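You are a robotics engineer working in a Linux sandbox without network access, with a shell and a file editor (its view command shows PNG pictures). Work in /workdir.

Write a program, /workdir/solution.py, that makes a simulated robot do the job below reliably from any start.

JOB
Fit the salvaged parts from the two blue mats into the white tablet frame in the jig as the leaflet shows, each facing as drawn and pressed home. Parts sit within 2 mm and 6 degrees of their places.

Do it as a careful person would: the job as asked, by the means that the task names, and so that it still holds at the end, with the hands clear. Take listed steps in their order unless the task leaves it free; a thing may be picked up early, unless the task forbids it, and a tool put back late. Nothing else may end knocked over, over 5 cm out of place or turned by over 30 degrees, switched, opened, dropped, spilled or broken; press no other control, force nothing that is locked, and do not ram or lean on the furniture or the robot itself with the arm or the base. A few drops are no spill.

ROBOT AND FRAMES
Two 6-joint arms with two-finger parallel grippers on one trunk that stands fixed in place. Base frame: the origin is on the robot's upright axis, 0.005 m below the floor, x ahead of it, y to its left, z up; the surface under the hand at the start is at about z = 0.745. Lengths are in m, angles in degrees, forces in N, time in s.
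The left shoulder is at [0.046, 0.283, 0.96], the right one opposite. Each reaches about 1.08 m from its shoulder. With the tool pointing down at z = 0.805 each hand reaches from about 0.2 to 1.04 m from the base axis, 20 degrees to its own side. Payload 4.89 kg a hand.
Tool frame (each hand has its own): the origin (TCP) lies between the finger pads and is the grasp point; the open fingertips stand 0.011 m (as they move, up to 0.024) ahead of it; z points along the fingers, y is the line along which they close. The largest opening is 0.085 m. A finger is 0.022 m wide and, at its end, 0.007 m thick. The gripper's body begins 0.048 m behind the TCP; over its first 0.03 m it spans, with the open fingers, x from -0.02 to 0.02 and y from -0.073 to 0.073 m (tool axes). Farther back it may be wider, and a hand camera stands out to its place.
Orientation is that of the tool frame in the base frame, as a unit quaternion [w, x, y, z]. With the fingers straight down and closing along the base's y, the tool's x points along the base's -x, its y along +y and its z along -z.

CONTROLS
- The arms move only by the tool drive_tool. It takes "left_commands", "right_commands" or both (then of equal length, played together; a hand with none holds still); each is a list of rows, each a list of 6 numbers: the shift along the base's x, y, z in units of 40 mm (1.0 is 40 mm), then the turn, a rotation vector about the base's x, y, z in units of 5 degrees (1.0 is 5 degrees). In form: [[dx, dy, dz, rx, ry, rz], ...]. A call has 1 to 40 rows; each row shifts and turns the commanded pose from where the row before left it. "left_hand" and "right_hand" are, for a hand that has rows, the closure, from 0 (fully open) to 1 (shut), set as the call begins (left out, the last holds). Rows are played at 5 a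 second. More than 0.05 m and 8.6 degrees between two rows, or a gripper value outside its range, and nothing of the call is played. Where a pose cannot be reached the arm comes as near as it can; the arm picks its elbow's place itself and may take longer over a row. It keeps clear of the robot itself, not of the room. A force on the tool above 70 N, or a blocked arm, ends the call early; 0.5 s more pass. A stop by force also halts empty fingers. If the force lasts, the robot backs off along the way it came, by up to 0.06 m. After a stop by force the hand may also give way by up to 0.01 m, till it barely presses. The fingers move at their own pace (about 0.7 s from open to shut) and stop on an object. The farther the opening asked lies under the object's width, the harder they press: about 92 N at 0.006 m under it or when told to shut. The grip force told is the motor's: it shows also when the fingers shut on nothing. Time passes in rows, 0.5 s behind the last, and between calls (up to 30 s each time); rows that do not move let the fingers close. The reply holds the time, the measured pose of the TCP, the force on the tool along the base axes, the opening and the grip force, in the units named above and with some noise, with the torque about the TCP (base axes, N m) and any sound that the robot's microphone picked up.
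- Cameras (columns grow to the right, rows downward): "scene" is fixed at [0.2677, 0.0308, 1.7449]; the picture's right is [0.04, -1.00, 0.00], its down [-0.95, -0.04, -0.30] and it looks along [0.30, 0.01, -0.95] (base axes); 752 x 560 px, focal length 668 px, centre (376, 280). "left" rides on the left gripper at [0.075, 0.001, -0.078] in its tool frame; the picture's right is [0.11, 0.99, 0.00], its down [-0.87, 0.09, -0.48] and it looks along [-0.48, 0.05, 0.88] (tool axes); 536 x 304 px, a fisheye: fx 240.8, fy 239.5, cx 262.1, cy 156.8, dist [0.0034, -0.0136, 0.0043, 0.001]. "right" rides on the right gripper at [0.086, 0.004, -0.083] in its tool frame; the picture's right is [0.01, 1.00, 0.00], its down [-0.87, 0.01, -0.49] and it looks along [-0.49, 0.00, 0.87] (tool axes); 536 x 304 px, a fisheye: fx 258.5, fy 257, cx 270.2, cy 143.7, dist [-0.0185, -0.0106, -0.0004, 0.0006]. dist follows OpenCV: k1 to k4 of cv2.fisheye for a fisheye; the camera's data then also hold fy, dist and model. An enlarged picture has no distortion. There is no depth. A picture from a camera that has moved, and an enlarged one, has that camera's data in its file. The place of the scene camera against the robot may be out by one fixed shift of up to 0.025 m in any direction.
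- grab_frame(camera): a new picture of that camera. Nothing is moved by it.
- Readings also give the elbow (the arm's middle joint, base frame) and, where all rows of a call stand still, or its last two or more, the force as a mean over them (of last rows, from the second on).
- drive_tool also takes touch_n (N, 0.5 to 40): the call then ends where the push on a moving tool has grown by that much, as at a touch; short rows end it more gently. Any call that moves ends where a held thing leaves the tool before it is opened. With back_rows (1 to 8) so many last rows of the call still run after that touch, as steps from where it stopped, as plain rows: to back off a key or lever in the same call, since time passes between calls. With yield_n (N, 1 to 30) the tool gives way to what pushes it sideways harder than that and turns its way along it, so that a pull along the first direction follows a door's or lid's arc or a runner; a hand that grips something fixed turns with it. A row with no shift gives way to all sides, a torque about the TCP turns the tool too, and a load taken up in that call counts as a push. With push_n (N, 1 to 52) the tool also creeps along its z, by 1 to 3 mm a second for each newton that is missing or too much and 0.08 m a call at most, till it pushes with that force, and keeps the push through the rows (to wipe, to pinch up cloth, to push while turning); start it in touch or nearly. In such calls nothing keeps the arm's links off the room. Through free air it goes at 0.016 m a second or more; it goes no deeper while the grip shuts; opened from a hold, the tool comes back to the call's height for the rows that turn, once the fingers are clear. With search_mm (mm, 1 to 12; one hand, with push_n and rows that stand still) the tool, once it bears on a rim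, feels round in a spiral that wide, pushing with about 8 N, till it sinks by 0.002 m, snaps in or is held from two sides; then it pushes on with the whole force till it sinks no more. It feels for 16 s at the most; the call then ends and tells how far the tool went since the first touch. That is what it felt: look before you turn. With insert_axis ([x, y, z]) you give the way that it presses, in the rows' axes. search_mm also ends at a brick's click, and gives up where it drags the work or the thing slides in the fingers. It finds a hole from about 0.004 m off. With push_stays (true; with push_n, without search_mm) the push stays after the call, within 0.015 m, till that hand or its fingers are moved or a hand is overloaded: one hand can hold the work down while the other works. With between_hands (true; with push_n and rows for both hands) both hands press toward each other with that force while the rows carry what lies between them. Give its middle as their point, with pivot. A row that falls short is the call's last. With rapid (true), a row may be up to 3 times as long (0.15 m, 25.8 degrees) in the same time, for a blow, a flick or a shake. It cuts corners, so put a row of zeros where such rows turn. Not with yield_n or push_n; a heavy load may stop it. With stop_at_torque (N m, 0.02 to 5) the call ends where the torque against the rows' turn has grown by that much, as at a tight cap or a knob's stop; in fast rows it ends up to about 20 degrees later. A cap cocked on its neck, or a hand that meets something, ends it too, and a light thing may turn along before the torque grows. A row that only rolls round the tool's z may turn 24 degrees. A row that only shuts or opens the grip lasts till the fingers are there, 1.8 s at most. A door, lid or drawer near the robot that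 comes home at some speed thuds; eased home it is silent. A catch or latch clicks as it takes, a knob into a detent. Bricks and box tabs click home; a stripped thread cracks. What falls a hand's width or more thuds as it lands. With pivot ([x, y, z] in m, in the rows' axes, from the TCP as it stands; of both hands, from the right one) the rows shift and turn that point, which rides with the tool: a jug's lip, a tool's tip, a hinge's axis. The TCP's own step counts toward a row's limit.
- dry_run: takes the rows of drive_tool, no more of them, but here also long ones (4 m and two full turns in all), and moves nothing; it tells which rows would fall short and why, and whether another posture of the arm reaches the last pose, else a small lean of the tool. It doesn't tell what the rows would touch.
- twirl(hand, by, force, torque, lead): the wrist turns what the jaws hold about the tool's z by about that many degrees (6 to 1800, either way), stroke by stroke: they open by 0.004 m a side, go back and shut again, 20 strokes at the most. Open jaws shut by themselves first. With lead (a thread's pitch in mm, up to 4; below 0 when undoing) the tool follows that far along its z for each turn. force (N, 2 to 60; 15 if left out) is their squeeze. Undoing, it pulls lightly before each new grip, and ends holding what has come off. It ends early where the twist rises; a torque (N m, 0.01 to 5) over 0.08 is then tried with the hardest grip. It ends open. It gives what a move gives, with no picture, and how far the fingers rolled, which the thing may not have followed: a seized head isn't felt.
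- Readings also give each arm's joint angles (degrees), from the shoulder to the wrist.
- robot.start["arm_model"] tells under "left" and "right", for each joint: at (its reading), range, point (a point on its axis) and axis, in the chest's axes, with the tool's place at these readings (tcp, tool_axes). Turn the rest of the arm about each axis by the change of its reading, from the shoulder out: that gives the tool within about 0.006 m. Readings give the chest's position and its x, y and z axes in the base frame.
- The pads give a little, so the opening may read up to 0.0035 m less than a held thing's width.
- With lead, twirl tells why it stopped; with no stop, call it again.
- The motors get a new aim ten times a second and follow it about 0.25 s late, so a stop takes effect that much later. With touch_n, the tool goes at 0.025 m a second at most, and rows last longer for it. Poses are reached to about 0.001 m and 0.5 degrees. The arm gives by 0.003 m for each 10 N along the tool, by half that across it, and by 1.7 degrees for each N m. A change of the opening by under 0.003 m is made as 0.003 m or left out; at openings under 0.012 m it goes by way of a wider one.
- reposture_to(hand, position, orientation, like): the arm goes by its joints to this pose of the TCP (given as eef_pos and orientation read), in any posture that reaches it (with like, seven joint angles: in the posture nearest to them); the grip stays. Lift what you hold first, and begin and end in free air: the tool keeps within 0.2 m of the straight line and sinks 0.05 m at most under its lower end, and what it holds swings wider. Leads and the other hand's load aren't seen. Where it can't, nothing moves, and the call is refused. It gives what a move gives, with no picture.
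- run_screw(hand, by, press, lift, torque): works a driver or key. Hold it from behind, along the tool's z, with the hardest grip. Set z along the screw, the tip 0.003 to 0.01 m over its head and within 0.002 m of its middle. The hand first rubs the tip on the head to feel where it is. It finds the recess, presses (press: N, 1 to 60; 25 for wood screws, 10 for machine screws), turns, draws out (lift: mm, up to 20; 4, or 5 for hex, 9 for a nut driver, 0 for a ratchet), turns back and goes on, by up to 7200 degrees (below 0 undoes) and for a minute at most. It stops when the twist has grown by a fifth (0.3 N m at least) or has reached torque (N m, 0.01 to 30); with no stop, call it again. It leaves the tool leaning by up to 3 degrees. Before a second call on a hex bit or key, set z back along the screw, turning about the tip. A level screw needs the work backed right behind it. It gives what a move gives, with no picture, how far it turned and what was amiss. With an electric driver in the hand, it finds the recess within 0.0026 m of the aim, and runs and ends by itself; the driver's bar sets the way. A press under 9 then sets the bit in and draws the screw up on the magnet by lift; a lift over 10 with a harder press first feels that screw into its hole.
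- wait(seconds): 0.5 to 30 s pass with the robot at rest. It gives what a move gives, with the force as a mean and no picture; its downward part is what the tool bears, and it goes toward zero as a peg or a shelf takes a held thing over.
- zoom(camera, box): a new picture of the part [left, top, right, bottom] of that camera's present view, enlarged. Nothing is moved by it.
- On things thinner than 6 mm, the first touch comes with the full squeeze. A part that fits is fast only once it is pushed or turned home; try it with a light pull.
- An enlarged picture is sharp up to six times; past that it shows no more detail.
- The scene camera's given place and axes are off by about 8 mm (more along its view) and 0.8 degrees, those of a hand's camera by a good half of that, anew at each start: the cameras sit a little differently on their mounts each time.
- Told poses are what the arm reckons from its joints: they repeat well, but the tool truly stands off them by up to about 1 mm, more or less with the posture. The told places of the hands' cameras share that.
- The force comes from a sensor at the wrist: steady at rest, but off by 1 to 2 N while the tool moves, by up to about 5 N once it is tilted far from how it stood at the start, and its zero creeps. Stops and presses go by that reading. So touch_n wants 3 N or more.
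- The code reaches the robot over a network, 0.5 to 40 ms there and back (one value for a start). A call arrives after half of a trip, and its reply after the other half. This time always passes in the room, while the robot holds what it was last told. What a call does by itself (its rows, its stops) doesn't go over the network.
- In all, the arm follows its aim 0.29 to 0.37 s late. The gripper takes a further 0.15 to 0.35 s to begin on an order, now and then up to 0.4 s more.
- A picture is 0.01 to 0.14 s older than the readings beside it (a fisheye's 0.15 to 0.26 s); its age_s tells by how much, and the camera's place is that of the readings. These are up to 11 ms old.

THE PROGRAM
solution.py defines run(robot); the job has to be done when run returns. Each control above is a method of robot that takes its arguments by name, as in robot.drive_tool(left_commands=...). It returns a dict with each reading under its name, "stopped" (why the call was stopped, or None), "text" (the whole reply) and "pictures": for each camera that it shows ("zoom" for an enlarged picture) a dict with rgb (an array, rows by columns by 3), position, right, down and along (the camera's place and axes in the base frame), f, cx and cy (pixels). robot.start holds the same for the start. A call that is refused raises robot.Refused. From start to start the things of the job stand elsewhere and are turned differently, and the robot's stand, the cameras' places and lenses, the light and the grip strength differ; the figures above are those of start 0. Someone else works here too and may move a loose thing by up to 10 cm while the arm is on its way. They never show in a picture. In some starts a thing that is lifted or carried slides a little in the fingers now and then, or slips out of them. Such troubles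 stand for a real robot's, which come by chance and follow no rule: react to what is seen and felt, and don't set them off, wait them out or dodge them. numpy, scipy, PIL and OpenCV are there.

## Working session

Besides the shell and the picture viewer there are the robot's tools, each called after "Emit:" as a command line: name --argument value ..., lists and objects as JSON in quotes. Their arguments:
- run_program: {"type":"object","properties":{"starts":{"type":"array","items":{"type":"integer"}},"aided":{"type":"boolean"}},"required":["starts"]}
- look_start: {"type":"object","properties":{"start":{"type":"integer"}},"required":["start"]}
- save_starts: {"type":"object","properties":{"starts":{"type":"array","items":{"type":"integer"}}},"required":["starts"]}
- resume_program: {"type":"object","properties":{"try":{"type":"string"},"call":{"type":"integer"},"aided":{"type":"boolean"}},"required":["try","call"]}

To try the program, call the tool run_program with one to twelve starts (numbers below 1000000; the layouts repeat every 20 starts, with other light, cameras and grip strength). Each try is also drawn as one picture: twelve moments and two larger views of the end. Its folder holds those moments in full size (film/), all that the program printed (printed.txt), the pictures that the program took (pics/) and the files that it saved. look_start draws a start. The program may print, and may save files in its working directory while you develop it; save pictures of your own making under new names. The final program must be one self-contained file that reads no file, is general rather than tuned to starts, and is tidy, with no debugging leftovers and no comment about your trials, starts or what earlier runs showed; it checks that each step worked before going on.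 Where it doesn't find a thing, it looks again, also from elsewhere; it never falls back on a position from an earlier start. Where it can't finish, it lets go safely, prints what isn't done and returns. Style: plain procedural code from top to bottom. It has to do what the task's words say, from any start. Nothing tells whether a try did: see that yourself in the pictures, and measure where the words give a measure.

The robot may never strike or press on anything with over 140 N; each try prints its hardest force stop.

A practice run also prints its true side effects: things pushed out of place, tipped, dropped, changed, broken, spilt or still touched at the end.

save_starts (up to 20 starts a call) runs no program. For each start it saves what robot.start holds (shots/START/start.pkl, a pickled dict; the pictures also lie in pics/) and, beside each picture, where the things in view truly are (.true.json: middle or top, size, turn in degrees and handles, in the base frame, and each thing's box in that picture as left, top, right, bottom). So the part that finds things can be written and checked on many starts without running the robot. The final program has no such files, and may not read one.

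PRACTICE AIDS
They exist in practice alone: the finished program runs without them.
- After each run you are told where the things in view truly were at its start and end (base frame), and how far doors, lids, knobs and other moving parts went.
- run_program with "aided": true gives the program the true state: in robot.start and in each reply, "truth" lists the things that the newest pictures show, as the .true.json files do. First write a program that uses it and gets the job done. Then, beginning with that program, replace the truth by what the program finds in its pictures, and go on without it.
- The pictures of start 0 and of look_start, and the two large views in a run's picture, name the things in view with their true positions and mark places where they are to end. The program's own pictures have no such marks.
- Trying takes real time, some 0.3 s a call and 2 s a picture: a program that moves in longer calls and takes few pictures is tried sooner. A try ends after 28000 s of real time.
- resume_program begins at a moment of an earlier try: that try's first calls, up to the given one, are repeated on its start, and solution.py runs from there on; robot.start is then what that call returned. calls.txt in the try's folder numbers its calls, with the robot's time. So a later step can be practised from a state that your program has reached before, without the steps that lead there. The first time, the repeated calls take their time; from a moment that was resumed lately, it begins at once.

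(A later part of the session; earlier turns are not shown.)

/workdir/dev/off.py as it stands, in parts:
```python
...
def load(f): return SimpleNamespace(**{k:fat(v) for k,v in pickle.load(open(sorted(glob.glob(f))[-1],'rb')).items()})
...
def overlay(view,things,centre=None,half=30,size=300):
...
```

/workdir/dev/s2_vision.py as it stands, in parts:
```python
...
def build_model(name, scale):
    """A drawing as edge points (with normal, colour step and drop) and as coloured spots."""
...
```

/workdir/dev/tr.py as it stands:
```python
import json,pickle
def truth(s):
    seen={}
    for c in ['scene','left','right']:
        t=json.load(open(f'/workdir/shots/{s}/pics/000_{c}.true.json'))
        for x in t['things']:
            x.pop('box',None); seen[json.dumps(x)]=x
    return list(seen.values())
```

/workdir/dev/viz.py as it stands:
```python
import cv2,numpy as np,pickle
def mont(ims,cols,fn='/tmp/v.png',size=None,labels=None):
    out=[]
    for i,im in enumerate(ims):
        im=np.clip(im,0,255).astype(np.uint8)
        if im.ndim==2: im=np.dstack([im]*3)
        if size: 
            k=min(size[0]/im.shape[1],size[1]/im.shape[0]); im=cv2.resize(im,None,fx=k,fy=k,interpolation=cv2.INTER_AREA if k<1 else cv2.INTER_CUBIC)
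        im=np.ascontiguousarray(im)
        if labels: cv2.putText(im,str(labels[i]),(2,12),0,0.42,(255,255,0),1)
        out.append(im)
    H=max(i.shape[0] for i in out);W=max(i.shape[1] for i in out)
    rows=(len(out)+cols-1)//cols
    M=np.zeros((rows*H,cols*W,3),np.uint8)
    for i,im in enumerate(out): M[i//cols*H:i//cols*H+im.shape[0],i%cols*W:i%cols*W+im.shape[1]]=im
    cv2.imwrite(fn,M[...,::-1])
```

Emit:
run_program --starts '[0,3]' --aided true

```text
start 0: the program ran to its end; ended at 757 s after 614 calls; force stops 0; side effects: none; picture: runs/011_start0/film.png
truly, at the start (base frame, m): flat tablet battery middle [0.741, 0.346, 0.758], turned 109.0 degrees; flat tablet battery middle [0.739, 0.238, 0.758], turned -87.0 degrees; black tablet speaker middle [0.564, 0.373, 0.758], turned 97.0 degrees; black tablet speaker middle [0.555, 0.302, 0.758], turned 67.0 degrees; green main board middle [0.638, 0.292, 0.758], turned 69.0 degrees; teal charging board middle [0.71, -0.238, 0.758], turned -89.0 degrees; long shield can middle [0.639, -0.236, 0.758], turned 138.0 degrees; square shield can middle [0.642, -0.303, 0.758], turned -76.0 degrees; orange flex link middle [0.567, -0.257, 0.758], turned -81.0 degrees; white headphone jack middle [0.502, -0.267, 0.759], turned -81.0 degrees; gold aerial block middle [0.656, -0.363, 0.758], turned -81.0 degrees; camera module middle [0.579, -0.349, 0.76], turned 106.0 degrees; red buzzer motor middle [0.51, -0.342, 0.759], turned 126.0 degrees; narrow blue board middle [0.725, -0.338, 0.758], turned 90.0 degrees; grey side key middle [0.548, 0.236, 0.758], turned -92.0 degrees; blue parts mat middle [0.659, 0.295, 0.75], turned -95.0 degrees
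truly, at the end (base frame, m): flat tablet battery middle [0.701, 0.046, 0.761], turned -93.0 degrees; flat tablet battery middle [0.696, -0.034, 0.761], turned -93.0 degrees; black tablet speaker middle [0.669, 0.108, 0.761], turned -94.0 degrees; black tablet speaker middle [0.665, -0.094, 0.761], turned 87.0 degrees; green main board middle [0.624, 0.023, 0.761], turned -93.0 degrees; teal charging board middle [0.618, -0.07, 0.76], turned -93.0 degrees; long shield can middle [0.626, 0.06, 0.763], turned -95.0 degrees; square shield can middle [0.624, 0.023, 0.763], turned 87.0 degrees; orange flex link middle [0.62, -0.042, 0.763], turned 84.0 degrees; white headphone jack middle [0.514, -0.262, 0.752], turned -31.0 degrees; gold aerial block middle [0.714, 0.096, 0.762], turned -93.0 degrees; camera module middle [0.749, 0.1, 0.763], turned -93.0 degrees; red buzzer motor middle [0.503, -0.358, 0.752], turned 159.0 degrees; narrow blue board middle [0.734, -0.315, 0.751], turned -101.0 degrees; grey side key middle [0.729, 0.123, 0.761], turned -94.0 degrees; white battery middle [0.566, -0.509, 0.758], turned -93.0 degrees

start 3: the program ran to its end; ended at 307 s after 240 calls; force stops 0; side effects: none; picture: runs/011_start3/film.png
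truly, at the start (base frame, m): flat tablet battery middle [0.548, 0.37, 0.753], turned 105.0 degrees; flat tablet battery middle [0.562, 0.274, 0.753], turned -81.0 degrees; black tablet speaker middle [0.382, 0.371, 0.754], turned -75.0 degrees; black tablet speaker middle [0.671, -0.186, 0.755], turned 12.0 degrees; green main board middle [0.459, 0.312, 0.753], turned -91.0 degrees; teal charging board middle [0.385, 0.313, 0.753], turned -163.0 degrees; long shield can middle [0.597, -0.181, 0.753], turned 90.0 degrees; square shield can middle [0.608, -0.241, 0.753], turned -93.0 degrees; orange flex link middle [0.531, -0.205, 0.754], turned -81.0 degrees; white headphone jack middle [0.465, -0.216, 0.755], turned -81.0 degrees; gold aerial block middle [0.622, -0.303, 0.754], turned 120.0 degrees; camera module middle [0.543, -0.288, 0.755], turned -74.0 degrees; red buzzer motor middle [0.481, -0.287, 0.755], turned -93.0 degrees; narrow blue board middle [0.687, -0.271, 0.754], turned -81.0 degrees; grey side key middle [0.381, 0.252, 0.754], turned -65.0 degrees; green parts mat middle [0.578, -0.487, 0.746], turned -77.0 degrees
truly, at the end (base frame, m): flat tablet battery middle [0.548, 0.37, 0.753], turned 105.0 degrees; flat tablet battery middle [0.562, 0.274, 0.753], turned -81.0 degrees; black tablet speaker middle [0.382, 0.371, 0.754], turned -75.0 degrees; black tablet speaker middle [0.67, -0.186, 0.755], turned 12.0 degrees; green main board middle [0.532, 0.015, 0.756], turned -85.0 degrees; teal charging board middle [0.54, -0.078, 0.756], turned -85.0 degrees; long shield can middle [0.528, 0.052, 0.759], turned 95.0 degrees; square shield can middle [0.532, 0.015, 0.759], turned -175.0 degrees; orange flex link middle [0.538, -0.051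, 0.759], turned -87.0 degrees; white headphone jack middle [0.464, -0.216, 0.755], turned -81.0 degrees; camera module middle [0.542, -0.288, 0.755], turned -74.0 degrees; red buzzer motor middle [0.48, -0.287, 0.755], turned -93.0 degrees; narrow blue board middle [0.686, -0.271, 0.754], turned -81.0 degrees; grey side key middle [0.381, 0.252, 0.754], turned -65.0 degrees; bare tablet frame middle [0.589, 0.006, 0.756], turned -85.0 degrees; blue charging lead middle [0.431, 0.524, 0.743]
odel("frame", scale))
         ~~~~~~~~^^^^^^^^^^^^^^^^^^^^^^^^^^^^^^^^^^^^^^^^^^^^^^^^^
  File "solution.py", line 649, in fit_part
    hand, part.pose, turn = choose(hands, part)
                            ~~~~~~^^^^^^^^^^^^^
  File "solution.py", line 627, in choose
    pose = nudged(part.pose, (0, 0, 0, same))
  File "solution.py", line 94, in nudged
    return pose @ pose_of(change[:3], *change[3:6])
           ~~~~~^~~~~~~~~~~~~~~~~~~~~~~~~~~~~~~~~~~
ValueError: matmul: Input operand 0 does not have enough dimensions (has 0, gufunc core with signature (n?,k),(k,m?)->(n?,m?) requires 1)
```

```bash
cd /workdir/runs; grep -v '   \.' 011_start0/log.txt | cut -c1-260 | head -90
```

```text
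18 31 touch [0.58 0.37 0.63] ut the tool's z of: [190.0, -150.0] / chest position: [0.0001, 0.0002, 0.96] / chest axes: [[1.0, 0.0, 0.0], [0.0, 1.0, 0.0], [0.0, 0.0, 1.0]] / stopped in row 17 (left hand): the force on the tool changed by as much as was asked; 
19 32 calibrate left 6 [ 2.7  -0.27  3.71  0.01 -0.21  0.36] 980.195 0.096 <677.17 6.95 759.24 | -93.23 0.01 0.02>
41 65 touch [ 0.34 -0.03  0.27] t the tool's z of: [150.0, -200.0] / chest position: [0.0001, 0.0002, 0.96] / chest axes: [[1.0, 0.0, 0.0], [0.0, 1.0, 0.0], [0.0, 0.0, 1.0]] / stopped in row 17 (right hand): the force on the tool changed by as much as was aske
42 66 calibrate right 6 [ 0.52  1.88 -7.37  0.22  0.11  0.25] 980.063 0.065 <676.31 6.33 758.78 | -93.43 0.04 0.01>
47 69 spot battery 0.947 <741.23 346.78 757.13 | 109.10 0.05 0.04>
47 69 spot battery 0.939 <739.69 238.75 756.23 | -86.65 0.10 0.15>
47 69 spot main board 0.861 <638.75 292.92 756.57 | 69.11 -0.27 -0.02>
47 69 spot charging board 0.854 <710.25 -238.06 756.50 | -89.20 0.47 1.39>
47 69 spot speaker 0.964 <564.28 373.98 756.74 | -82.64 0.29 0.01>
47 69 spot speaker 0.959 <555.84 302.32 756.89 | -112.90 0.36 -0.10>
47 69 spot flex link 0.735 <567.39 -256.46 755.81 | -81.47 -0.05 0.44>
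47 69 spot aerial block 0.931 <655.43 -363.16 756.10 | -81.28 -0.02 0.55>
47 69 spot narrow board 0.685 <725.70 -338.19 756.62 | 89.55 0.61 -0.04>
47 69 spot buzzer motor 0.917 <509.11 -341.60 755.63 | -144.03 0.26 -0.19>
47 69 spot headphone jack 0.609 <502.34 -269.74 755.78 | 99.02 -0.15 0.01>
47 69 spot camera module 0.908 <578.38 -349.53 755.99 | 15.40 -0.36 -0.06>
47 69 spot long shield can 0.978 <639.45 -235.65 755.77 | -42.34 0.02 -0.00>
47 69 spot square shield can 0.985 <641.75 -303.38 756.65 | -76.50 -0.49 -0.01>
47 69 spot side key 0.986 <547.99 237.07 756.39 | -91.53 -0.01 0.02>
47 69 ===== charging board right 180 90.803
51 105 seen 0.883 0.983 <710.01 -237.82 757.36 | -89.10 0.21 -0.20>
53 108 grip 19.600 19.603 25.1 tips over foot 0.067 <-0.29 0.03 -23.94 | 179.60 0.05 -0.52>
58 113 hover 0.985 <0.08 0.37 0.10 | 0.02 -0.04 -0.04> 0.826 <-0.33 0.27 -0.01 | 0.08 -0.08 -0.46> rel <-0.19 0.09 6.53 | 0.09 -0.25 -0.38>
59 116 landed <-0.40 0.35 2.04 | 0.09 -0.25 -0.22>
60 116 landed seen 0.778 <-0.06 0.20 1.95 | 0.07 -0.36 -0.32>
65 119 released 0.789 <0.79 1.37 2.11 | -1.08 2.16 -3.92> [[teal charging board [0.617 -0.071 0.761] -93.000 0]]
67 123 top 4.202 2.842
68 125 press 8 4.002
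69 126 press 16 3.402
70 128 press 30 2.602
71 130 press 50 2.402
75 132 pressed 0.490 <-0.92 0.05 -0.56 | -0.60 2.72 0.45> [[teal charging board [0.618 -0.070 0.760] -93.000 0]]
77 137 ===== main board left 0 69.115
81 142 seen 0.865 0.991 <638.53 292.77 756.91 | 69.06 -0.02 0.12>
83 145 grip 27.100 27.444 26.9 tips over foot 0.419 <0.10 -0.50 -23.90 | 0.09 -0.08 0.21>
88 153 hover 0.930 <-0.19 1.49 0.30 | 0.17 0.06 -0.20> 0.981 <-0.02 0.37 0.27 | -0.08 0.23 -0.06> rel <-0.71 -1.11 5.94 | -0.33 0.47 0.08>
88 153 step [ 1. -1. -0.] [-0.5  0.   0.5]
91 154 hover 0.930 <-0.16 1.20 0.79 | 0.14 -0.02 -0.34> 0.992 <-0.05 -0.04 -0.03 | -0.07 0.20 -0.11> rel <0.37 0.03 5.37 | 0.19 0.04 0.17>
91 154 step [-0.  0. -0.] [0. 0. 0.]
92 157 landed <0.66 0.30 0.77 | 0.19 -0.21 0.26>
93 157 landed seen 0.987 <0.55 0.42 0.87 | 0.17 -0.07 0.05>
98 160 released 0.988 <0.52 0.49 1.05 | 0.23 -0.49 0.22> [[green main board [0.623 0.022 0.762] -93.000 0]]
100 164 top 3.705 3.724
101 166 press 8 3.506
102 168 press 16 3.306
103 170 press 30 2.007
104 172 press 50 1.808
108 174 pressed 0.947 <0.30 0.70 0.03 | -0.03 -0.55 0.46> [[green main board [0.623 0.022 0.761] -93.000 0]]
110 179 ===== square shield can right 180 283.496
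114 184 seen 0.978 1.000 <641.50 -303.16 756.11 | 103.43 0.71 0.09>
116 187 grip 17.700 17.642 33.0 tips over foot 0.761 <0.10 0.02 -24.69 | -179.96 0.80 0.02>
121 195 hover 1.000 <0.37 1.90 0.06 | 0.01 -0.03 -0.05> 0.856 <-0.40 -0.26 -0.07 | 0.34 -0.71 -0.44> rel <-0.42 -2.35 5.15 | 0.31 -0.73 -0.35>
121 195 step [ 2. -1. -0.] [ 1.  -0.5 -0.5]
124 196 hover 1.000 <0.34 1.82 -0.17 | 0.01 -0.02 -0.02> 0.894 <0.02 -0.32 -0.14 | 0.22 -1.05 -0.23> rel <0.47 0.03 6.02 | -0.30 -0.09 0.27>
124 196 step [ 0.  0. -0.] [1.  0.  0.5]
127 198 hover 1.000 <0.59 2.08 -0.08 | -0.02 -0.05 -0.04> 0.894 <0.27 -0.04 -0.12 | 0.21 -1.04 -0.17> rel <0.21 0.11 5.95 | 0.21 1.00 0.25>
128 200 landed <0.21 0.11 0.85 | 0.21 1.00 0.25>
129 200 landed seen 0.919 <-0.14 -0.05 0.77 | 0.41 1.45 -1.02>
134 204 released 0.921 <0.76 -0.24 0.13 | 0.66 1.95 0.24> [[green main board [0.623 0.022 0.761] -93.000 0] [square shield can [0.624 0.021 0.764] 87.000 0]]
136 208 top 3.676 2.548
137 210 press 8 2.876
138 211 press 16 2.576
139 213 press 30 2.377
140 215 press 50 2.077
144 217 pressed 0.914 <-0.38 -0.29 -1.18 | 0.92 0.89 -1.59> [[green main board [0.623 0.022 0.761] -93.000 0] [square shield can [0.623 0.022 0.763] 87.000 0]]
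145 218 ===== long shield can right 180 317.657
149 225 seen 0.961 0.919 <638.90 -235.69 756.27 | 137.69 0.60 -0.21>
151 228 grip 13.100 17.642 0.3 tips over foot 3.102 <0.02 -0.10 -27.03 | 179.63 0.51 -0.42>
154 232 grip 17.700 17.642 23.1 tips over foot 0.902 <0.05 0.08 -24.83 | -179.86 0.41 -0.38>
159 239 hover 1.000 <0.21 1.83 -0.11 | 0.06 -0.02 -0.03> 0.848 <0.08 -0.31 -0.14 | -0.31 -2.37 0.49> rel <-0.07 -1.79 5.69 | -0.36 -2.14 0.30>
159 239 step [ 2. -1. -0.] [2.  0.5 0.5]
162 241 hover 0.998 <0.07 1.95 0.00 | 0.04 -0.03 -0.08> 0.884 <-0.47 -0.29 -0.16 | -0.14 -2.02 0.28> rel <-0.40 0.02 5.28 | 0.31 -0.16 0.09>
162 241 step [-0.  0. -0.] [-1.   0.  -0.5]
165 242 hover 0.997 <0.26 2.01 0.02 | 0.08 -0.03 -0.03> 0.987 <0.17 -0.06 0.13 | -0.71 7.16 0.57> rel <0.31 0.18 5.63 | -0.78 8.20 0.01>
165 242 step [ 0.  4. -0.] [-8.5  0.5  1. ]
168 243 hover 1.000 <-0.21 1.91 0.14 | 0.00 -0.02 -0.03> 0.253 <-0.09 0.03 0.02 | 0.08 1.26 0.12> rel <0.37 0.27 6.41 | 1.28 -6.14 -0.28>
168 243 step [ 0. -2. -0.] [ 5.5  0.5 -1.5]
170 247 landed <0.44 0.67 3.51 | 1.28 -6.14 -0.28>
171 247 landed seen 0.949 <1.47 2.35 3.64 | -0.40 -5.40 -1.17>
176 250 released 0.878 <-0.02 0.25 2.09 | -2.57 -0.12 0.05> [[long shield can [0.625 0.060 0.764] -96.000 0]]
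178 253 top 4.228 2.548
179 255 press 8 3.728
180 257 press 16 2.428
181 259 press 30 2.128
182 261 press 50 1.628
186 263 pressed 0.934 <2.00 -0.06 2.59 | -0.56 -0.21 -1.67> [[long shield can [0.626 0.060 0.763] -95.000 0]]
187 264 ===== flex link right 180 278.533
191 271 seen 0.925 0.993 <567.09 -256.01 757.33 | 98.58 -0.43 -0.15>
193 274 grip 6.000 8.821 0.0 tips over foot 1.992 <-0.35 0.18 -25.97 | -179.93 -0.57 -0.48>
196 278 grip 8.700 8.821 66.8 tips over foot -2.808 <-0.23 -0.11 -21.17 | 179.98 -0.52 -0.07>
```

```bash
cd /workdir/runs; awk '$1>=48 && $1<=75 || $1>=146 && $1<=156 || $1>=188 && $1<=199' 011_start0/log.txt | grep '   \.' | cut -c1-420; grep -i -E 'click|sound|thud' 011_start*/log.txt | cut -c1-200 | head -20; tail -1 011_start0/log.txt
```

```text
48 103    . r 14 {'right_hand': 0.61} [ 714.2 -216.4  823.6] [-0.2  0.   0.3] w 33.6 g 0 
50 105    . r 5  [ 710.1 -238.3  796.5] [-0.3  0.5  0.1] w 33.6 g 0 
52 106    . r 4  [ 709.9 -237.6  781.2] [ 0.  -0.2  0.4] w 33.6 g 0 
53 108    . r 1 {'right_hand': 0.8} [ 709.9 -237.6  781.3] [-0.4  0.   0.9] w 19.6 g 25 
54 110    . r 4  [ 709.6 -237.6  811. ] [-0.1  0.3 -0.7] w 19.6 g 25 
55 112    . r 7  [615.6 -70.4 810.4] [-0.1 -0.4 -0.1] w 19.6 g 25 
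56 113    . r 4  [615.7 -70.4 789.3] [0.2 0.  0.5] w 19.6 g 25 
59 116    . r 10 {'touch_n': 5} [615.9 -70.2 784.8] [0.2 0.1 2.1] w 19.6 g 25 stopped in row 8 (right hand): the force on the tool changed by as much as was asked; the commanded pose now lies on the row's line, as far along as the tool got
61 117    . r 1 {'right_hand': 0.73} [615.9 -70.3 784.8] [0.3 0.2 0.9] w 22.3 g 0 
62 118    . r 1  [615.6 -70.4 802.5] [-0.6  0.  -0.3] w 22.3 g 0 
63 119    . r 1 {'right_hand': 1.0} [615.7 -70.4 802.5] [-0.7  0.  -0.4] w 0.0 g 74 
66 121    . r 4  [616.2 -70.  790. ] [ 0.5 -0.6  0.6] w 0.0 g 73 
67 123    . r 10 {'touch_n': 4} [616.4 -70.  786.7] [0.  0.4 1.9] w 0.0 g 82 stopped in row 8 (right hand): the force on the tool changed by as much as was asked; the commanded pose now lies on the row's line, as far along as the tool got
68 125    . r 6 {'push_n': 8} [616.5 -69.9 786.5] [-1.9 -0.5  7.4] w 0.0 g 82 
69 126    . r 6 {'push_n': 16} [616.5 -69.7 785.9] [-4.2 -1.5 15.9] w 0.0 g 82 
70 128    . r 6 {'push_n': 30} [616.4 -69.7 785.1] [-7.4 -3.5 28.1] w 0.0 g 82 heard: snap
71 130    . r 6 {'push_n': 50} [616.6 -69.6 784.9] [-12.8  -6.   48.7] w 0.0 g 82 
72 131    . r 2  [616.3 -69.9 803.3] [-0.2 -0.5 -0.1] w 0.0 g 73 
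73 132    . r 2  [616.5 -69.9 803.3] [ 0.  -0.5 -0.3] w 0.0 g 72 
146 223    . r 19 {'right_hand': 0.63} [ 652.3 -252.1  822.4] [ 0.9  0.5 -0.2] w 32.0 g 0 
148 225    . r 5  [ 638.8 -235.4  795.2] [0.  0.5 0.5] w 32.0 g 0 
150 226    . r 4  [ 639.  -236.1  780.2] [-0.2 -0.1  0.6] w 32.0 g 0 
151 228    . r 1 {'right_hand': 0.83} [ 639.  -235.5  783.3] [-0.3  0.1  1.7] w 13.1 g 0 stopped in row 1 (right hand): the held thing left the tool; the commanded pose is now the measured one
152 229    . r 1 {'right_hand': 0.68} [ 638.9 -235.5  783.3] [0.  0.1 0.2] w 28.1 g 0 
153 230    . r 3  [ 638.9 -235.4  778.8] [-0.3 -0.3  0.6] w 28.1 g 0 
154 232    . r 1 {'right_hand': 0.83} [ 638.8 -235.6  781.1] [-1.5 -0.8  5.5] w 17.7 g 23 
155 234    . r 4  [ 638.8 -235.7  809.2] [ 0.4 -0.3  0. ] w 17.7 g 23 
156 238    . r 19  [623.6  60.3 814.3] [-0.6  0.1  0. ] w 17.7 g 23 
188 269    . r 24 {'right_hand': 0.73} [ 568.8 -277.1  823.1] [ 0.3  1.7 -0.5] w 22.8 g 0 
190 271    . r 5  [ 566.8 -256.1  795.3] [0.7 0.5 0.8] w 22.8 g 0 
192 273    . r 4  [ 567.1 -256.3  781.7] [-0.5  0.   0.9] w 22.8 g 0 
193 274    . r 1 {'right_hand': 0.93} [ 567.1 -256.3  783.3] [-1.5  0.   4.8] w 6.0 g 0 
194 276    . r 1 {'right_hand': 0.78} [ 567.1 -256.3  783.5] [-0.3  0.1  0.4] w 19.1 g 0 
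195 277    . r 3  [ 567.1 -256.2  778.5] [0.  0.5 0.6] w 19.1 g 0 
196 278    . r 1 {'right_hand': 0.93} [ 567.2 -256.2  778.5] [-0.7 -0.1  1.5] w 8.7 g 67 
197 280    . r 4  [ 566.9 -256.2  809.7] [-0.7 -0.2  0. ] w 8.7 g 58 
198 285    . r 24  [617.5 -42.3 808. ] [ 0.5 -0.3 -0.3] w 8.7 g 57 
199 287    . r 4  [617.  -43.4 788.7] [ 0.8 -1.1  0.7] w 8.7 g 57 
614 757 real 992.698 cpu 71.216
```

View /workdir/runs/011_start0/film.png

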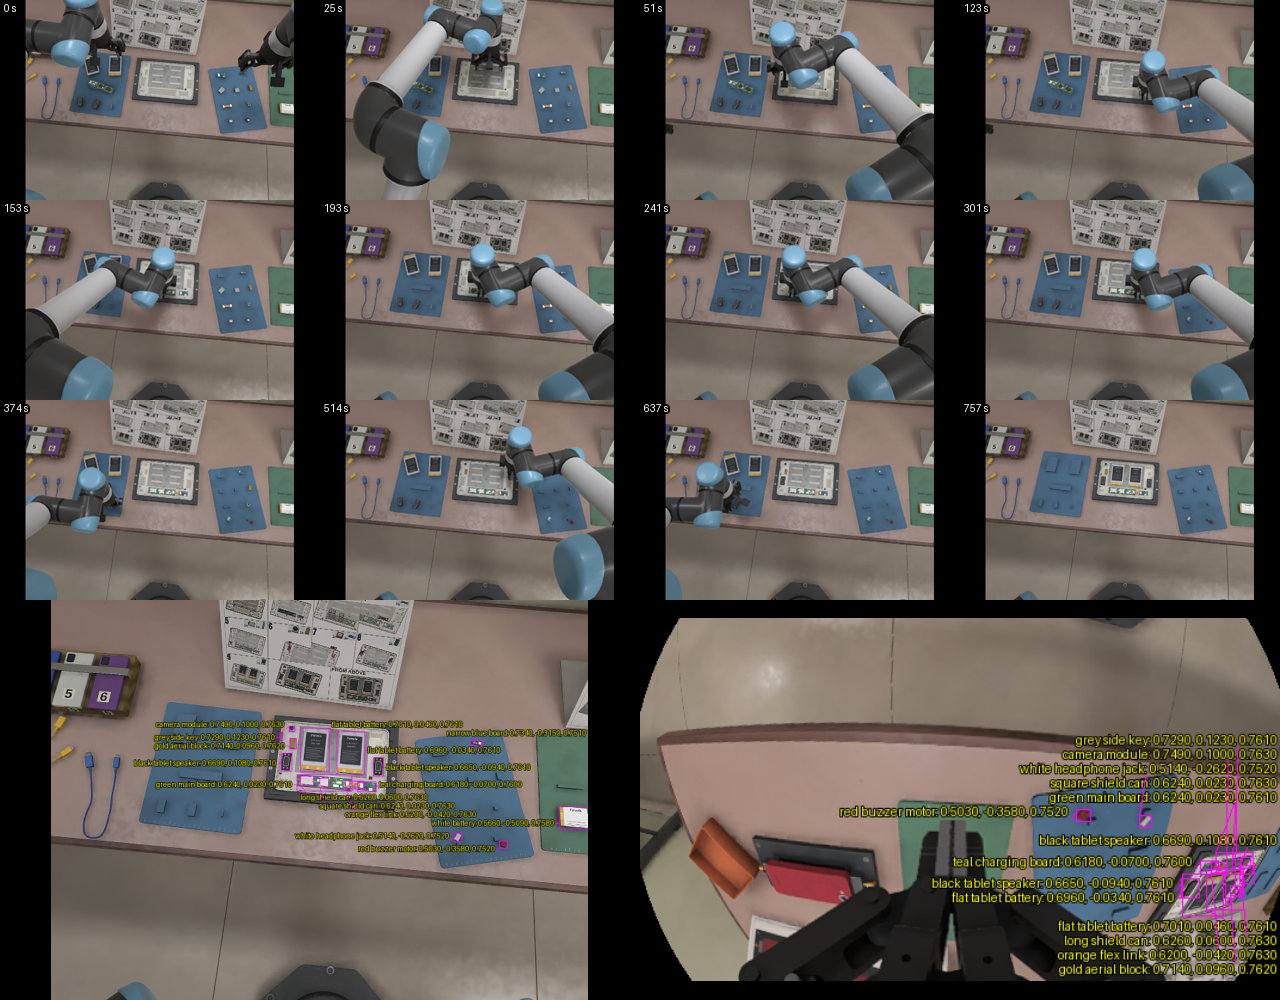

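```bash
cd /workdir/runs; for s in 0 3; do grep -E '=====|grip |snap|landed seen|released|pressed|spot head' 011_start$s/log.txt | sed -E 's/\[\[.*//; s/\. . 6 //; s/\] w 0.0 g 8.//' | awk -v s=$s '$1>=188 || s==3' | cut -c1-110; done
```

```text
193 274 grip 6.000 8.821 0.0 tips over foot 1.992 <-0.35 0.18 -25.97 | -179.93 -0.57 -0.48>
196 278 grip 8.700 8.821 66.8 tips over foot -2.808 <-0.23 -0.11 -21.17 | 179.98 -0.52 -0.07>
212 293 landed seen 0.760 <0.17 0.02 3.50 | 0.21 1.09 -1.18>
217 296 released 0.771 <0.17 0.87 3.19 | -3.12 7.20 0.88> 
220 301    {'push_n': 8} [619.4 -42.5 788.4] [-3.1 -1.7  8.4 heard: snap
227 309 pressed 0.787 <-0.01 0.61 1.85 | -2.80 5.94 1.18> 
228 310 ===== headphone jack right 180 279.016
234 320 grip 6.000 9.311 0.1 tips over foot 1.936 <-0.53 0.03 -25.92 | -179.88 0.40 -0.18>
237 324 grip 6.000 9.311 0.2 tips over foot 1.632 <0.65 -0.14 -25.62 | -179.88 -0.11 0.10>
240 328 grip 5.300 9.311 0.2 tips over foot 1.131 <-0.48 0.36 -25.11 | -179.88 -0.11 0.10>
254 343 landed seen 0.264 <0.39 -0.06 -1.13 | -0.22 0.08 0.71>
259 347 released 0.315 <0.30 -0.10 -1.02 | -0.43 1.36 -1.67> []
269 360 pressed 0.337 <0.96 -0.21 -0.56 | -0.16 0.35 -0.10> []
271 366 ===== side key left 90 -1.534
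277 374 grip 4.400 4.117 87.8 tips over foot 2.648 <0.42 -0.52 -26.51 | -89.74 0.28 0.23>
294 387 landed seen 0.863 <-0.38 0.27 -0.28 | 0.98 0.43 -0.60>
295 388    . l 1 {'left_hand': 0.92} [729.8 123.  785.3] [ 0.6 -1.1  0.8] w 6.4 g 0 heard: snap
299 391 released 0.974 <0.63 -1.24 0.76 | 0.26 -0.15 0.56> 
309 404 pressed 0.978 <0.90 -1.36 0.88 | -0.00 -0.25 0.72> 
311 409 ===== camera module right 180 285.395
317 417 grip 10.800 10.389 44.1 tips over foot 2.207 <-0.21 0.41 -26.20 | 179.96 -0.31 0.20>
327 428 landed seen 0.716 <-0.14 -0.10 1.70 | -0.55 0.75 1.51>
332 432 released 0.821 <-1.22 0.21 0.30 | -0.17 -1.90 0.58> 
342 445 pressed 0.878 <0.89 0.16 -0.33 | -0.29 1.81 0.22> 
343 446 ===== aerial block right 90 8.715
349 454 grip 11.500 11.762 26.4 tips over foot 0.603 <0.34 -0.06 -24.60 | -90.14 0.46 0.30>
359 465 landed seen 0.850 <-0.09 -0.08 1.39 | 0.17 -0.90 -0.29>
364 468 released 0.439 <-0.13 -0.73 1.36 | -0.27 0.21 -1.07> 
374 481 pressed 0.402 <-0.02 -2.02 1.85 | 0.21 -0.94 1.71> 
375 482 ===== buzzer motor right 180 35.969
381 491 grip 9.900 12.742 0.1 tips over foot 1.496 <-0.31 -0.11 -25.49 | -179.56 -0.10 -0.01>
384 494 grip 9.900 12.742 0.1 tips over foot 1.699 <-0.17 0.79 -25.70 | 179.86 0.36 0.03>
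387 498 grip 10.300 12.742 1.2 tips over foot 0.896 <-0.33 0.09 -24.89 | 179.98 -0.21 -0.02>
405 514 landed seen 0.629 <0.34 -0.02 -2.37 | -0.89 -1.21 0.91>
410 518 released 0.833 <0.82 -1.05 -0.75 | -0.15 1.16 -0.49> []
420 531 pressed 0.784 <0.75 -0.01 -0.38 | -0.54 1.38 -0.54> []
421 532 ===== narrow board right 270 359.550
427 541 grip 22.800 25.483 0.2 tips over foot -0.143 <0.18 0.51 -23.46 | 90.01 -0.10 0.13>
430 544 grip 22.800 25.483 0.1 tips over foot -0.446 <-0.84 0.03 -23.16 | 90.01 0.01 0.11>
433 548 grip 22.800 25.483 0.1 tips over foot -0.550 <-0.15 -0.79 -23.05 | 90.01 0.10 -0.13>
451 566 landed seen 0.193 <-0.61 1.37 4.26 | 0.87 -0.56 1.05>
456 569 released 0.550 <-0.77 -0.37 -0.19 | -0.38 0.67 -0.65> []
466 583 pressed 0.758 <-1.13 0.00 -0.14 | -0.20 -0.11 0.02> []
468 590 ===== speaker left 180 277.362
474 598 grip 39.100 39.205 32.3 tips over foot 1.801 <0.63 0.22 -24.16 | 179.48 1.16 0.33>
491 614 landed seen 0.487 <2.56 0.20 0.38 | -0.30 -0.05 0.67>
496 619 released 0.964 <0.45 0.20 1.31 | -0.48 -2.21 0.43> 
506 632 pressed 0.991 <0.26 0.27 0.52 | -0.48 -0.32 0.29> 
507 633 ===== speaker left 180 67.103
513 640 grip 39.100 39.205 25.5 tips over foot 1.555 <-0.17 -0.33 -23.91 | 179.85 0.35 0.49>
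529 653 landed seen 0.862 <-0.21 0.08 0.97 | 0.18 0.76 -1.34>
534 657 released 0.990 <-0.68 0.04 0.08 | -0.39 -1.52 -0.12> 
544 671 pressed 1.000 <-0.24 0.15 -0.45 | 0.06 1.81 -0.26> 
545 672 ===== battery left 270 379.101
551 681 grip 54.700 54.887 26.7 tips over foot 1.102 <-0.13 -0.44 -20.93 | 90.00 0.40 0.43>
564 695 landed seen 1.000 <0.29 0.18 -0.06 | 0.04 0.04 0.18>
569 699 released 1.000 <0.18 -0.10 0.22 | -0.05 0.56 0.07> 
579 712 pressed 1.000 <0.15 0.50 0.17 | -0.11 0.65 0.09> 
580 714 ===== battery left 90 3.353
586 724 grip 54.700 54.887 26.3 tips over foot 0.622 <0.42 -0.61 -20.45 | -90.23 -0.40 -0.21>
596 733 landed seen 0.997 <-0.08 -0.07 1.31 | -0.08 0.42 0.34>
601 737 released 1.000 <-0.08 -0.00 1.01 | -0.04 -0.09 0.28> 
611 750 pressed 1.000 <0.35 -0.14 0.75 | -0.04 -0.06 0.20> 
45 69 spot headphone jack 0.447 <465.55 -216.12 750.50 | -78.47 -0.42 0.02>
45 69 ===== charging board left 180 16.968
51 107 grip 19.500 19.753 16.8 tips over foot -0.516 <-0.60 -0.65 -23.35 | -179.94 0.22 -0.32>
68 121 landed seen 0.803 <-0.23 -0.29 1.86 | 0.26 0.33 0.04>
73 125 released 1.000 <-0.25 -0.61 1.45 | 0.30 -3.17 -0.29> 
78 134    {'push_n': 30} [539.6 -78.5 781.1] [-3.8  5.1 28.4] w 0.0 g 27 heard: snap
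83 139 pressed 0.993 <0.11 0.13 0.49 | 0.43 -3.62 -0.58> 
84 140 ===== main board left 0 -90.603
90 151 grip 25.700 27.654 0.0 tips over foot 0.161 <0.02 -0.25 -23.62 | 0.08 0.01 0.27>
93 156 grip 27.700 27.654 17.2 tips over foot -0.439 <-0.08 -0.25 -23.02 | 0.08 0.01 0.27>
110 170 landed seen 0.969 <0.27 0.29 1.38 | 0.15 -0.07 0.58>
115 174 released 0.948 <0.15 0.11 1.75 | 0.16 -0.04 0.08> 
125 187 pressed 0.976 <0.32 0.49 1.77 | -0.04 -0.06 -0.18> 
127 192 ===== square shield can right 0 -3.142
133 199 grip 17.500 17.778 17.3 tips over foot -0.266 <0.08 0.53 -23.66 | -0.35 -0.35 0.09>
150 213 landed seen 0.958 <0.15 -0.03 3.20 | -0.19 0.24 -0.07>
155 217 released 0.977 <-2.13 -0.72 3.55 | -0.00 -0.59 0.01> 
157 220    . r 10 {'touch_n': 4} [531.2  13.9 785.2] [-0.4 -0.4  1.1] w 0.0 g 27 heard: snap / stopped in row 
159 224    {'push_n': 16} [531.8  14.4 783.8] [-3.6 -2.8 14.6] w 0.0 g 26 heard: snap
165 230 pressed 0.987 <-0.47 -0.01 1.95 | 0.06 0.19 -0.34> 
166 231 ===== long shield can right 0 -89.799
172 238 grip 17.500 17.778 17.0 tips over foot 0.398 <-0.08 -0.01 -24.33 | -0.03 -0.34 -0.20>
189 252 landed seen 0.932 <-0.39 -0.30 2.16 | 0.35 -5.53 0.55>
194 256 released 0.967 <-1.54 -0.98 3.89 | -0.09 1.02 0.13> 
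198 263    {'push_n': 16} [528.6  50.8 783.8] [-3.5 -3.  16. ] w 0.0 g 27 heard: snap
204 269 pressed 0.856 <-1.31 -0.41 0.31 | -1.71 0.85 -1.57> 
205 270 ===== flex link right 0 -80.828
211 278 grip 8.900 8.889 25.2 tips over foot -0.274 <0.38 0.39 -23.71 | 0.13 0.31 0.21>
224 288 landed seen 0.806 <-0.55 -0.03 1.78 | 0.04 -0.39 0.58>
229 292 released 0.908 <-1.00 0.76 1.96 | -2.34 1.92 -0.02> 
231 296    . r 10 {'touch_n': 4} [536.8 -52.6 784.5] [ 0.1 -0.2  1.1] w 0.0 g 27 heard: snap / stopped in row 
239 306 pressed 0.542 <-0.50 -0.22 -0.17 | -2.96 1.16 -1.69> 
```

```bash
cd /workdir/dev; cat > t4.py <<'EOF'
from off import *
ims=[]
for n in ('headphone jack','buzzer motor','narrow board','long shield can','flex link'):
    t=n.replace(' ','_')
    d=load(f'../runs/011_start0/k*pick_{t}.pkl');m=build_model(n,d.scale)
    ims+=[overlay(v,[(m,d.pose)],half=25) for v in d.views]
    d=load(f'../runs/011_start0/k*hover_{t}.pkl');ims+=[overlay(d.views[1],[(m,d.pose)],half=25)]
    d=load(f'../runs/011_start0/k*end_{t}.pkl');ims+=[overlay(v,[(m,d.seat)],half=25) for v in d.views]
mont(ims,6)
EOF
python3 t4.py
```

```text
(no output)
```

View /tmp/v.png

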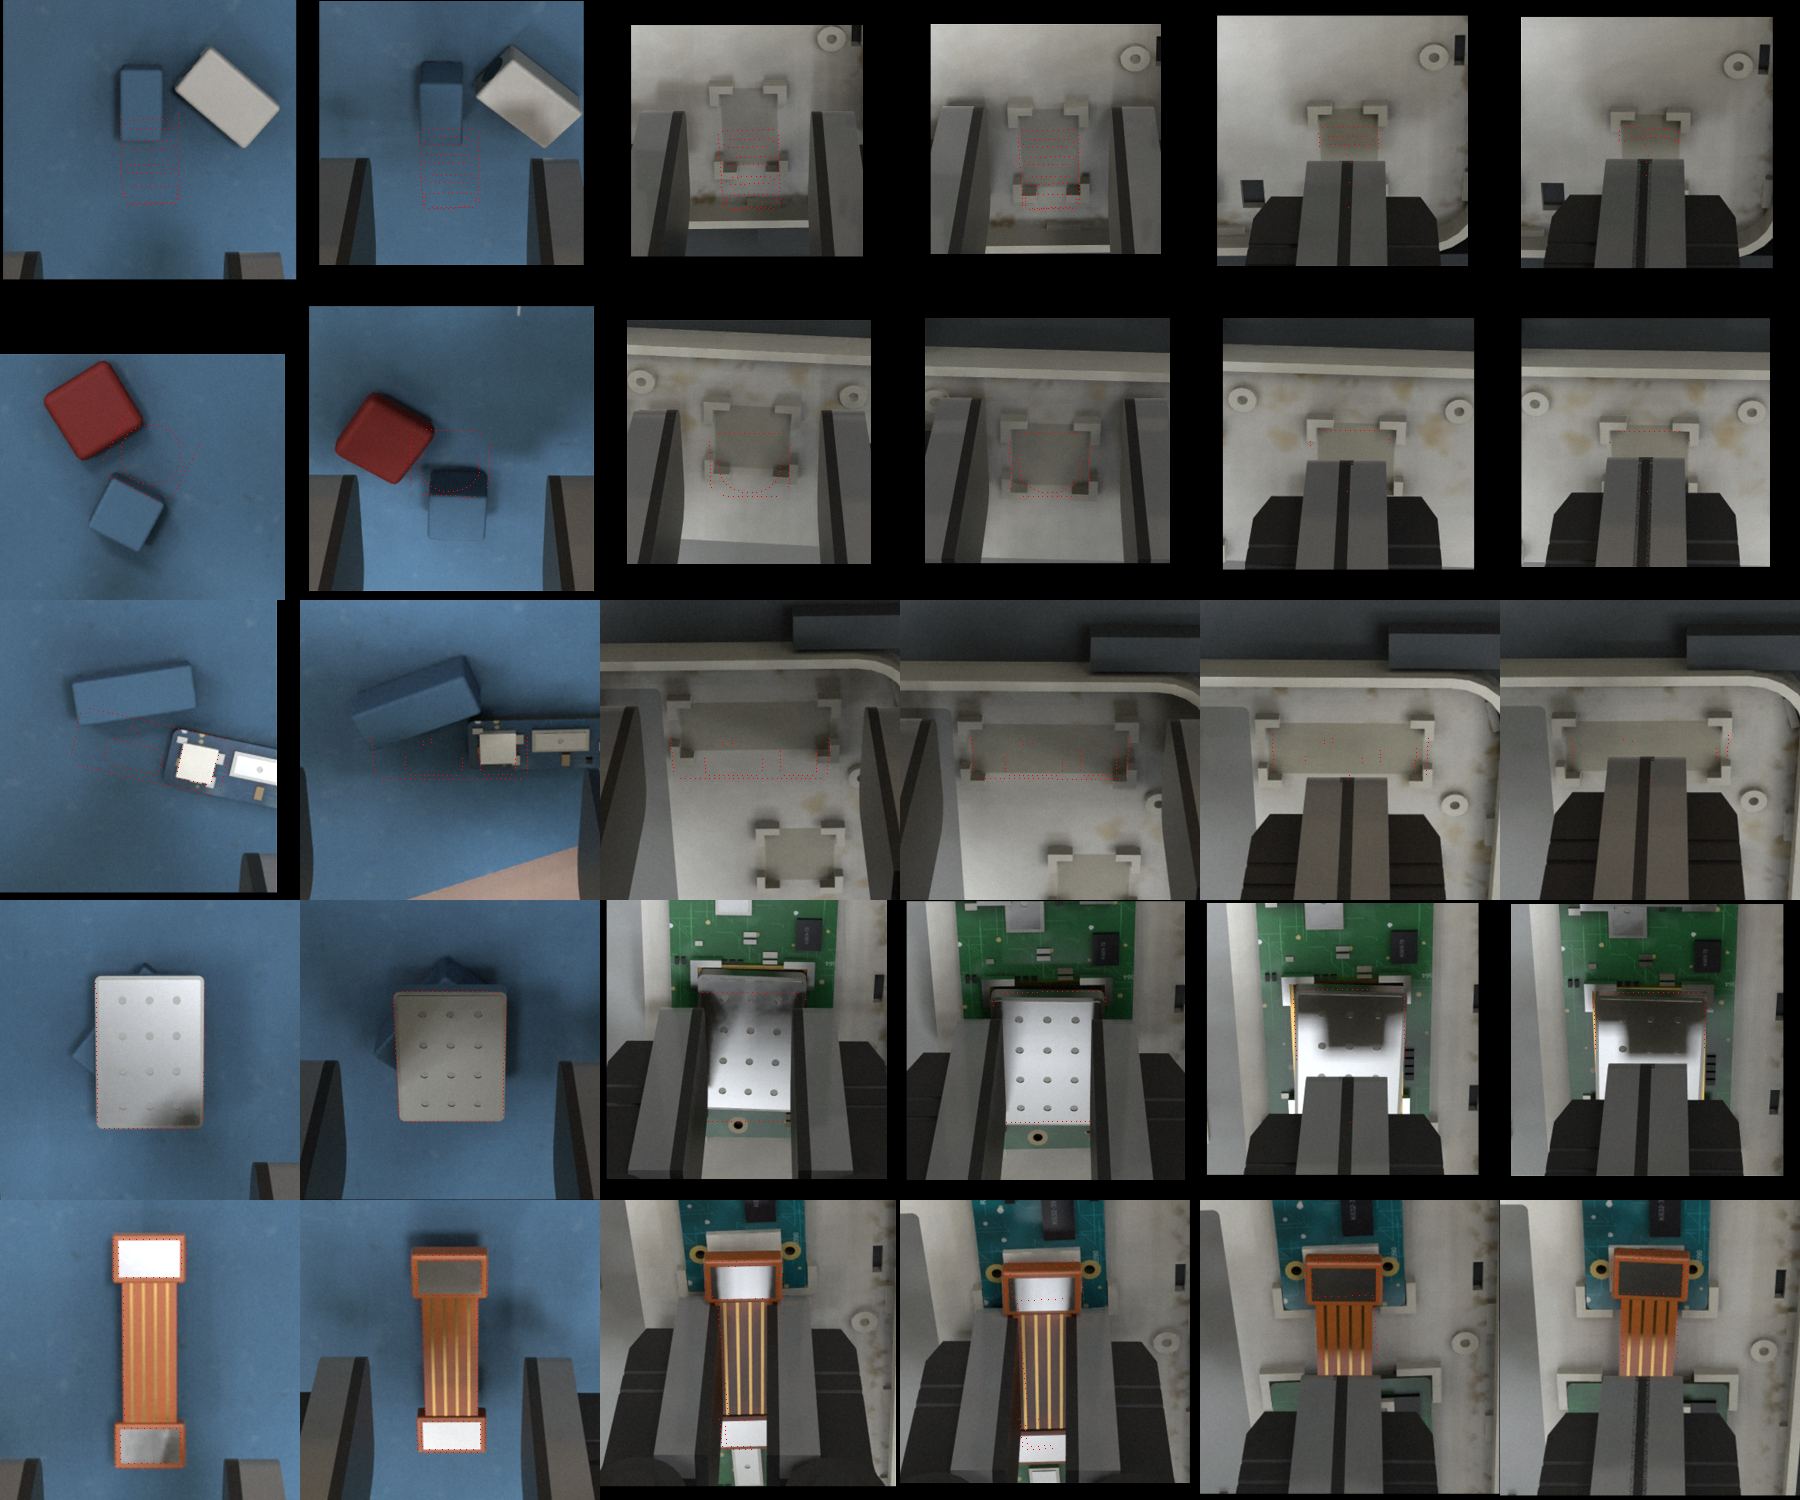

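```bash
cd /workdir/runs; python3 - <<'EOF'
import re
for s in (0,3):
    o=''
    for l in open(f'011_start{s}/log.txt'):
        w=l.split()
        if '=====' in l: print(o);o=' '.join(w[3:5])[:14].ljust(15)
        if 'heard' in l: o+=' *'+re.search(r'heard: ([a-z ,]*)',l).group(1).strip()+'*'
        if len(w)>3 and w[2]=='landed' and w[3]!='seen': o+=' land %s'%w[5]
        if len(w)>3 and w[2]=='top': o+=' h %s top %s'%(w[4][:-1],w[3][:-1])
        if len(w)>3 and w[2]=='press': o+=' %s:%s'%(w[3],w[4][:-1])
    print(o)
EOF
grep -E ' hover ' 011_start3/log.txt | cut -c1-200 | head -20
```

```text
charging board  land 2.04 h 2.84 top 4.20 8:4.00 16:3.40 *snap* 30:2.60 50:2.40
main board      land 0.77 h 3.72 top 3.70 8:3.50 16:3.30 *snap* 30:2.00 50:1.80
square shield   land 0.85 *snap* h 2.54 top 3.67 8:2.87 16:2.57 30:2.37 50:2.07
long shield     land 3.51 h 2.54 top 4.22 8:3.72 *snap* 16:2.42 30:2.12 50:1.62
flex link       land 3.48 h 2.94 top 4.07 *snap* 8:3.07 16:2.87 30:2.57 50:2.37
headphone jack  land -1.08 h 5.29 top 1.64 8:1.44 16:1.34 30:1.14 50:0.84
side key        land -0.28 *snap* h 5.29 top 5.34 8:5.04 16:4.84 30:4.64 50:4.44
camera module   land 1.73 h 6.07 top 7.19 8:6.99 16:6.69 30:6.38 50:6.08
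aerial block    land 1.48 h 3.52 top 4.85 8:4.55 16:4.35 30:3.95 50:3.75
buzzer motor    land -2.32 h 4.80 top -0.03 8:-0.43 16:-0.73 30:-1.64 50:-1.84
narrow board    land 4.26 h 2.74 top 0.08 8:-0.11 16:-0.31 30:-0.61 50:-0.81
speaker left    land 0.49 h 4.90 top 6.46 8:6.26 16:5.06 30:4.86 50:4.66
speaker left    land 1.01 h 4.90 top 4.78 8:4.08 16:3.98 30:3.78 50:3.57
battery left    land 0.29 h 3.92 top 3.69 8:3.69 16:3.59 30:3.49 50:3.39
battery left    land 1.27 h 3.92 top 4.71 8:4.51 16:4.51 30:4.41 50:4.21

charging board  land 1.88 h 2.86 top 4.46 8:4.06 16:4.16 *snap* 30:2.76 50:2.66
main board      land 0.58 h 3.75 top 4.37 8:3.97 16:3.57 30:3.37 50:3.17
square shield   land 3.23 *snap* h 2.56 top 4.29 8:3.99 *snap* 16:2.89 30:2.69 50:2.49
long shield     land 2.13 h 2.56 top 4.41 8:4.11 *snap* 16:3.11 30:2.81 50:2.40
flex link       land 1.79 *snap* h 2.96 top 3.70 8:3.30 16:3.20 30:2.90 50:2.30
56 114 hover 0.996 <-0.23 -0.06 -0.37 | -0.01 -0.05 0.08> 0.807 <0.37 0.38 -0.15 | 0.03 -0.60 0.33> rel <0.24 0.58 6.23 | 0.15 -0.74 0.21>
59 115 hover 0.996 <-0.08 0.02 -0.04 | 0.01 -0.02 0.04> 0.819 <0.21 0.39 -0.12 | 0.14 -0.33 0.15> rel <-0.24 0.15 5.92 | 0.23 0.46 -1.27>
62 117 hover 0.996 <0.00 -0.33 -0.05 | 0.02 -0.03 0.05> 0.714 <-0.13 -0.05 -0.12 | 0.07 -0.48 0.07> rel <-0.39 -0.23 6.23 | 0.16 -0.34 0.65>
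65 118 hover 0.992 <0.18 -0.09 -0.29 | 0.01 -0.04 0.03> 0.822 <0.05 0.19 -0.11 | 0.10 -0.35 0.09> rel <0.61 0.42 6.08 | 0.21 1.15 1.16>
98 161 hover 0.952 <0.06 0.21 0.40 | 0.02 0.03 -0.03> 0.963 <0.15 0.09 0.47 | 0.05 -0.20 -2.60> rel <0.32 -0.17 6.25 | 0.16 -0.45 -2.50>
101 163 hover 0.976 <-0.07 0.10 0.10 | 0.02 0.04 0.01> 0.953 <0.01 0.02 0.41 | -0.06 -0.27 -2.66> rel <-0.12 -0.35 7.52 | 0.13 -0.02 0.35>
104 164 hover 0.955 <-0.11 0.05 0.29 | -0.01 0.00 -0.01> 0.947 <0.02 0.04 0.38 | 0.00 -0.30 -2.69> rel <0.15 0.52 6.29 | 0.15 0.54 -1.11>
107 166 hover 0.974 <-0.13 0.04 0.25 | -0.02 -0.01 0.01> 0.966 <0.15 -0.19 0.44 | 0.01 -0.31 -2.62> rel <0.04 -0.35 6.28 | 0.15 -0.30 -0.27>
138 206 hover 0.958 <0.55 -0.03 0.29 | 0.01 0.06 -0.02> 1.000 <0.21 0.31 -0.05 | -0.03 3.51 -0.63> rel <-0.05 0.78 5.90 | 0.16 3.31 -0.55>
141 207 hover 0.975 <0.55 -0.03 0.01 | 0.01 0.07 -0.04> 0.917 <-0.14 0.45 -0.06 | 0.21 3.77 -0.31> rel <0.04 -0.52 6.40 | 0.40 0.48 -0.03>
144 208 hover 0.987 <0.69 -0.16 0.17 | 0.02 0.05 -0.04> 1.000 <-0.05 0.31 -0.07 | 0.17 4.98 -0.46> rel <-0.42 0.27 6.04 | -0.19 1.50 -1.22>
147 210 hover 0.973 <0.45 0.07 0.23 | 0.02 0.04 -0.04> 0.825 <0.02 0.48 -0.06 | 0.14 3.69 -0.40> rel <0.47 0.37 6.13 | -0.14 -0.35 0.75>
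177 244 hover 1.000 <0.25 -0.17 -0.10 | -0.02 0.10 0.02> 0.958 <-0.29 0.29 0.04 | 0.36 -3.02 0.35> rel <-0.33 0.19 5.45 | 0.33 -3.17 0.18>
180 245 hover 1.000 <0.59 0.20 -0.10 | 0.02 0.11 0.02> 0.972 <0.26 0.50 0.08 | 0.33 -4.19 0.28> rel <0.06 0.68 5.54 | -0.12 -0.36 -0.11>
183 247 hover 1.000 <0.24 -0.02 -0.09 | -0.02 0.10 0.04> 0.993 <0.54 0.47 -0.02 | -0.31 2.06 -0.53> rel <0.57 -0.22 5.52 | -0.72 6.10 -0.25>
186 248 hover 1.000 <0.44 -0.09 0.04 | 0.00 0.11 0.03> 0.951 <-0.03 0.46 0.05 | 0.40 -3.29 0.38> rel <-0.81 0.44 5.73 | 0.47 -5.26 0.76>
216 283 hover 0.971 <0.91 -0.31 -0.21 | -0.06 0.09 0.02> 0.814 <0.03 0.98 0.07 | 2.55 0.06 1.58> rel <-0.97 1.86 6.63 | 2.71 -0.08 1.63>
219 284 hover 0.970 <0.86 -0.52 -0.16 | -0.07 0.08 0.04> 0.790 <0.06 0.60 0.01 | 2.58 0.06 1.76> rel <-0.35 0.04 6.71 | 0.15 0.23 -0.29>
222 286 hover 0.970 <1.05 -0.36 0.06 | -0.06 0.09 0.01> 0.787 <0.27 0.73 0.01 | 2.59 -0.09 1.63> rel <-0.23 -0.08 6.50 | 0.16 -0.39 -0.59>
```

```bash
cd /workdir/dev; cat > t4.py <<'EOF'
from off import *
ims=[]
for s,n in ((0,'charging board'),(0,'main board'),(0,'side key'),(0,'camera module'),(0,'aerial block'),(0,'speaker'),(3,'main board'),(3,'square shield can')):
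    t=n.replace(' ','_')
    d=load(f'../runs/011_start{s}/k*end_{t}.pkl');m=build_model(n,d.scale);ims+=[overlay(v,[(m,d.seat)],half=max(18,m.size.max()*.6)) for v in d.views]
mont(ims,6)
EOF
python3 t4.py
```

```text
(no output)
```

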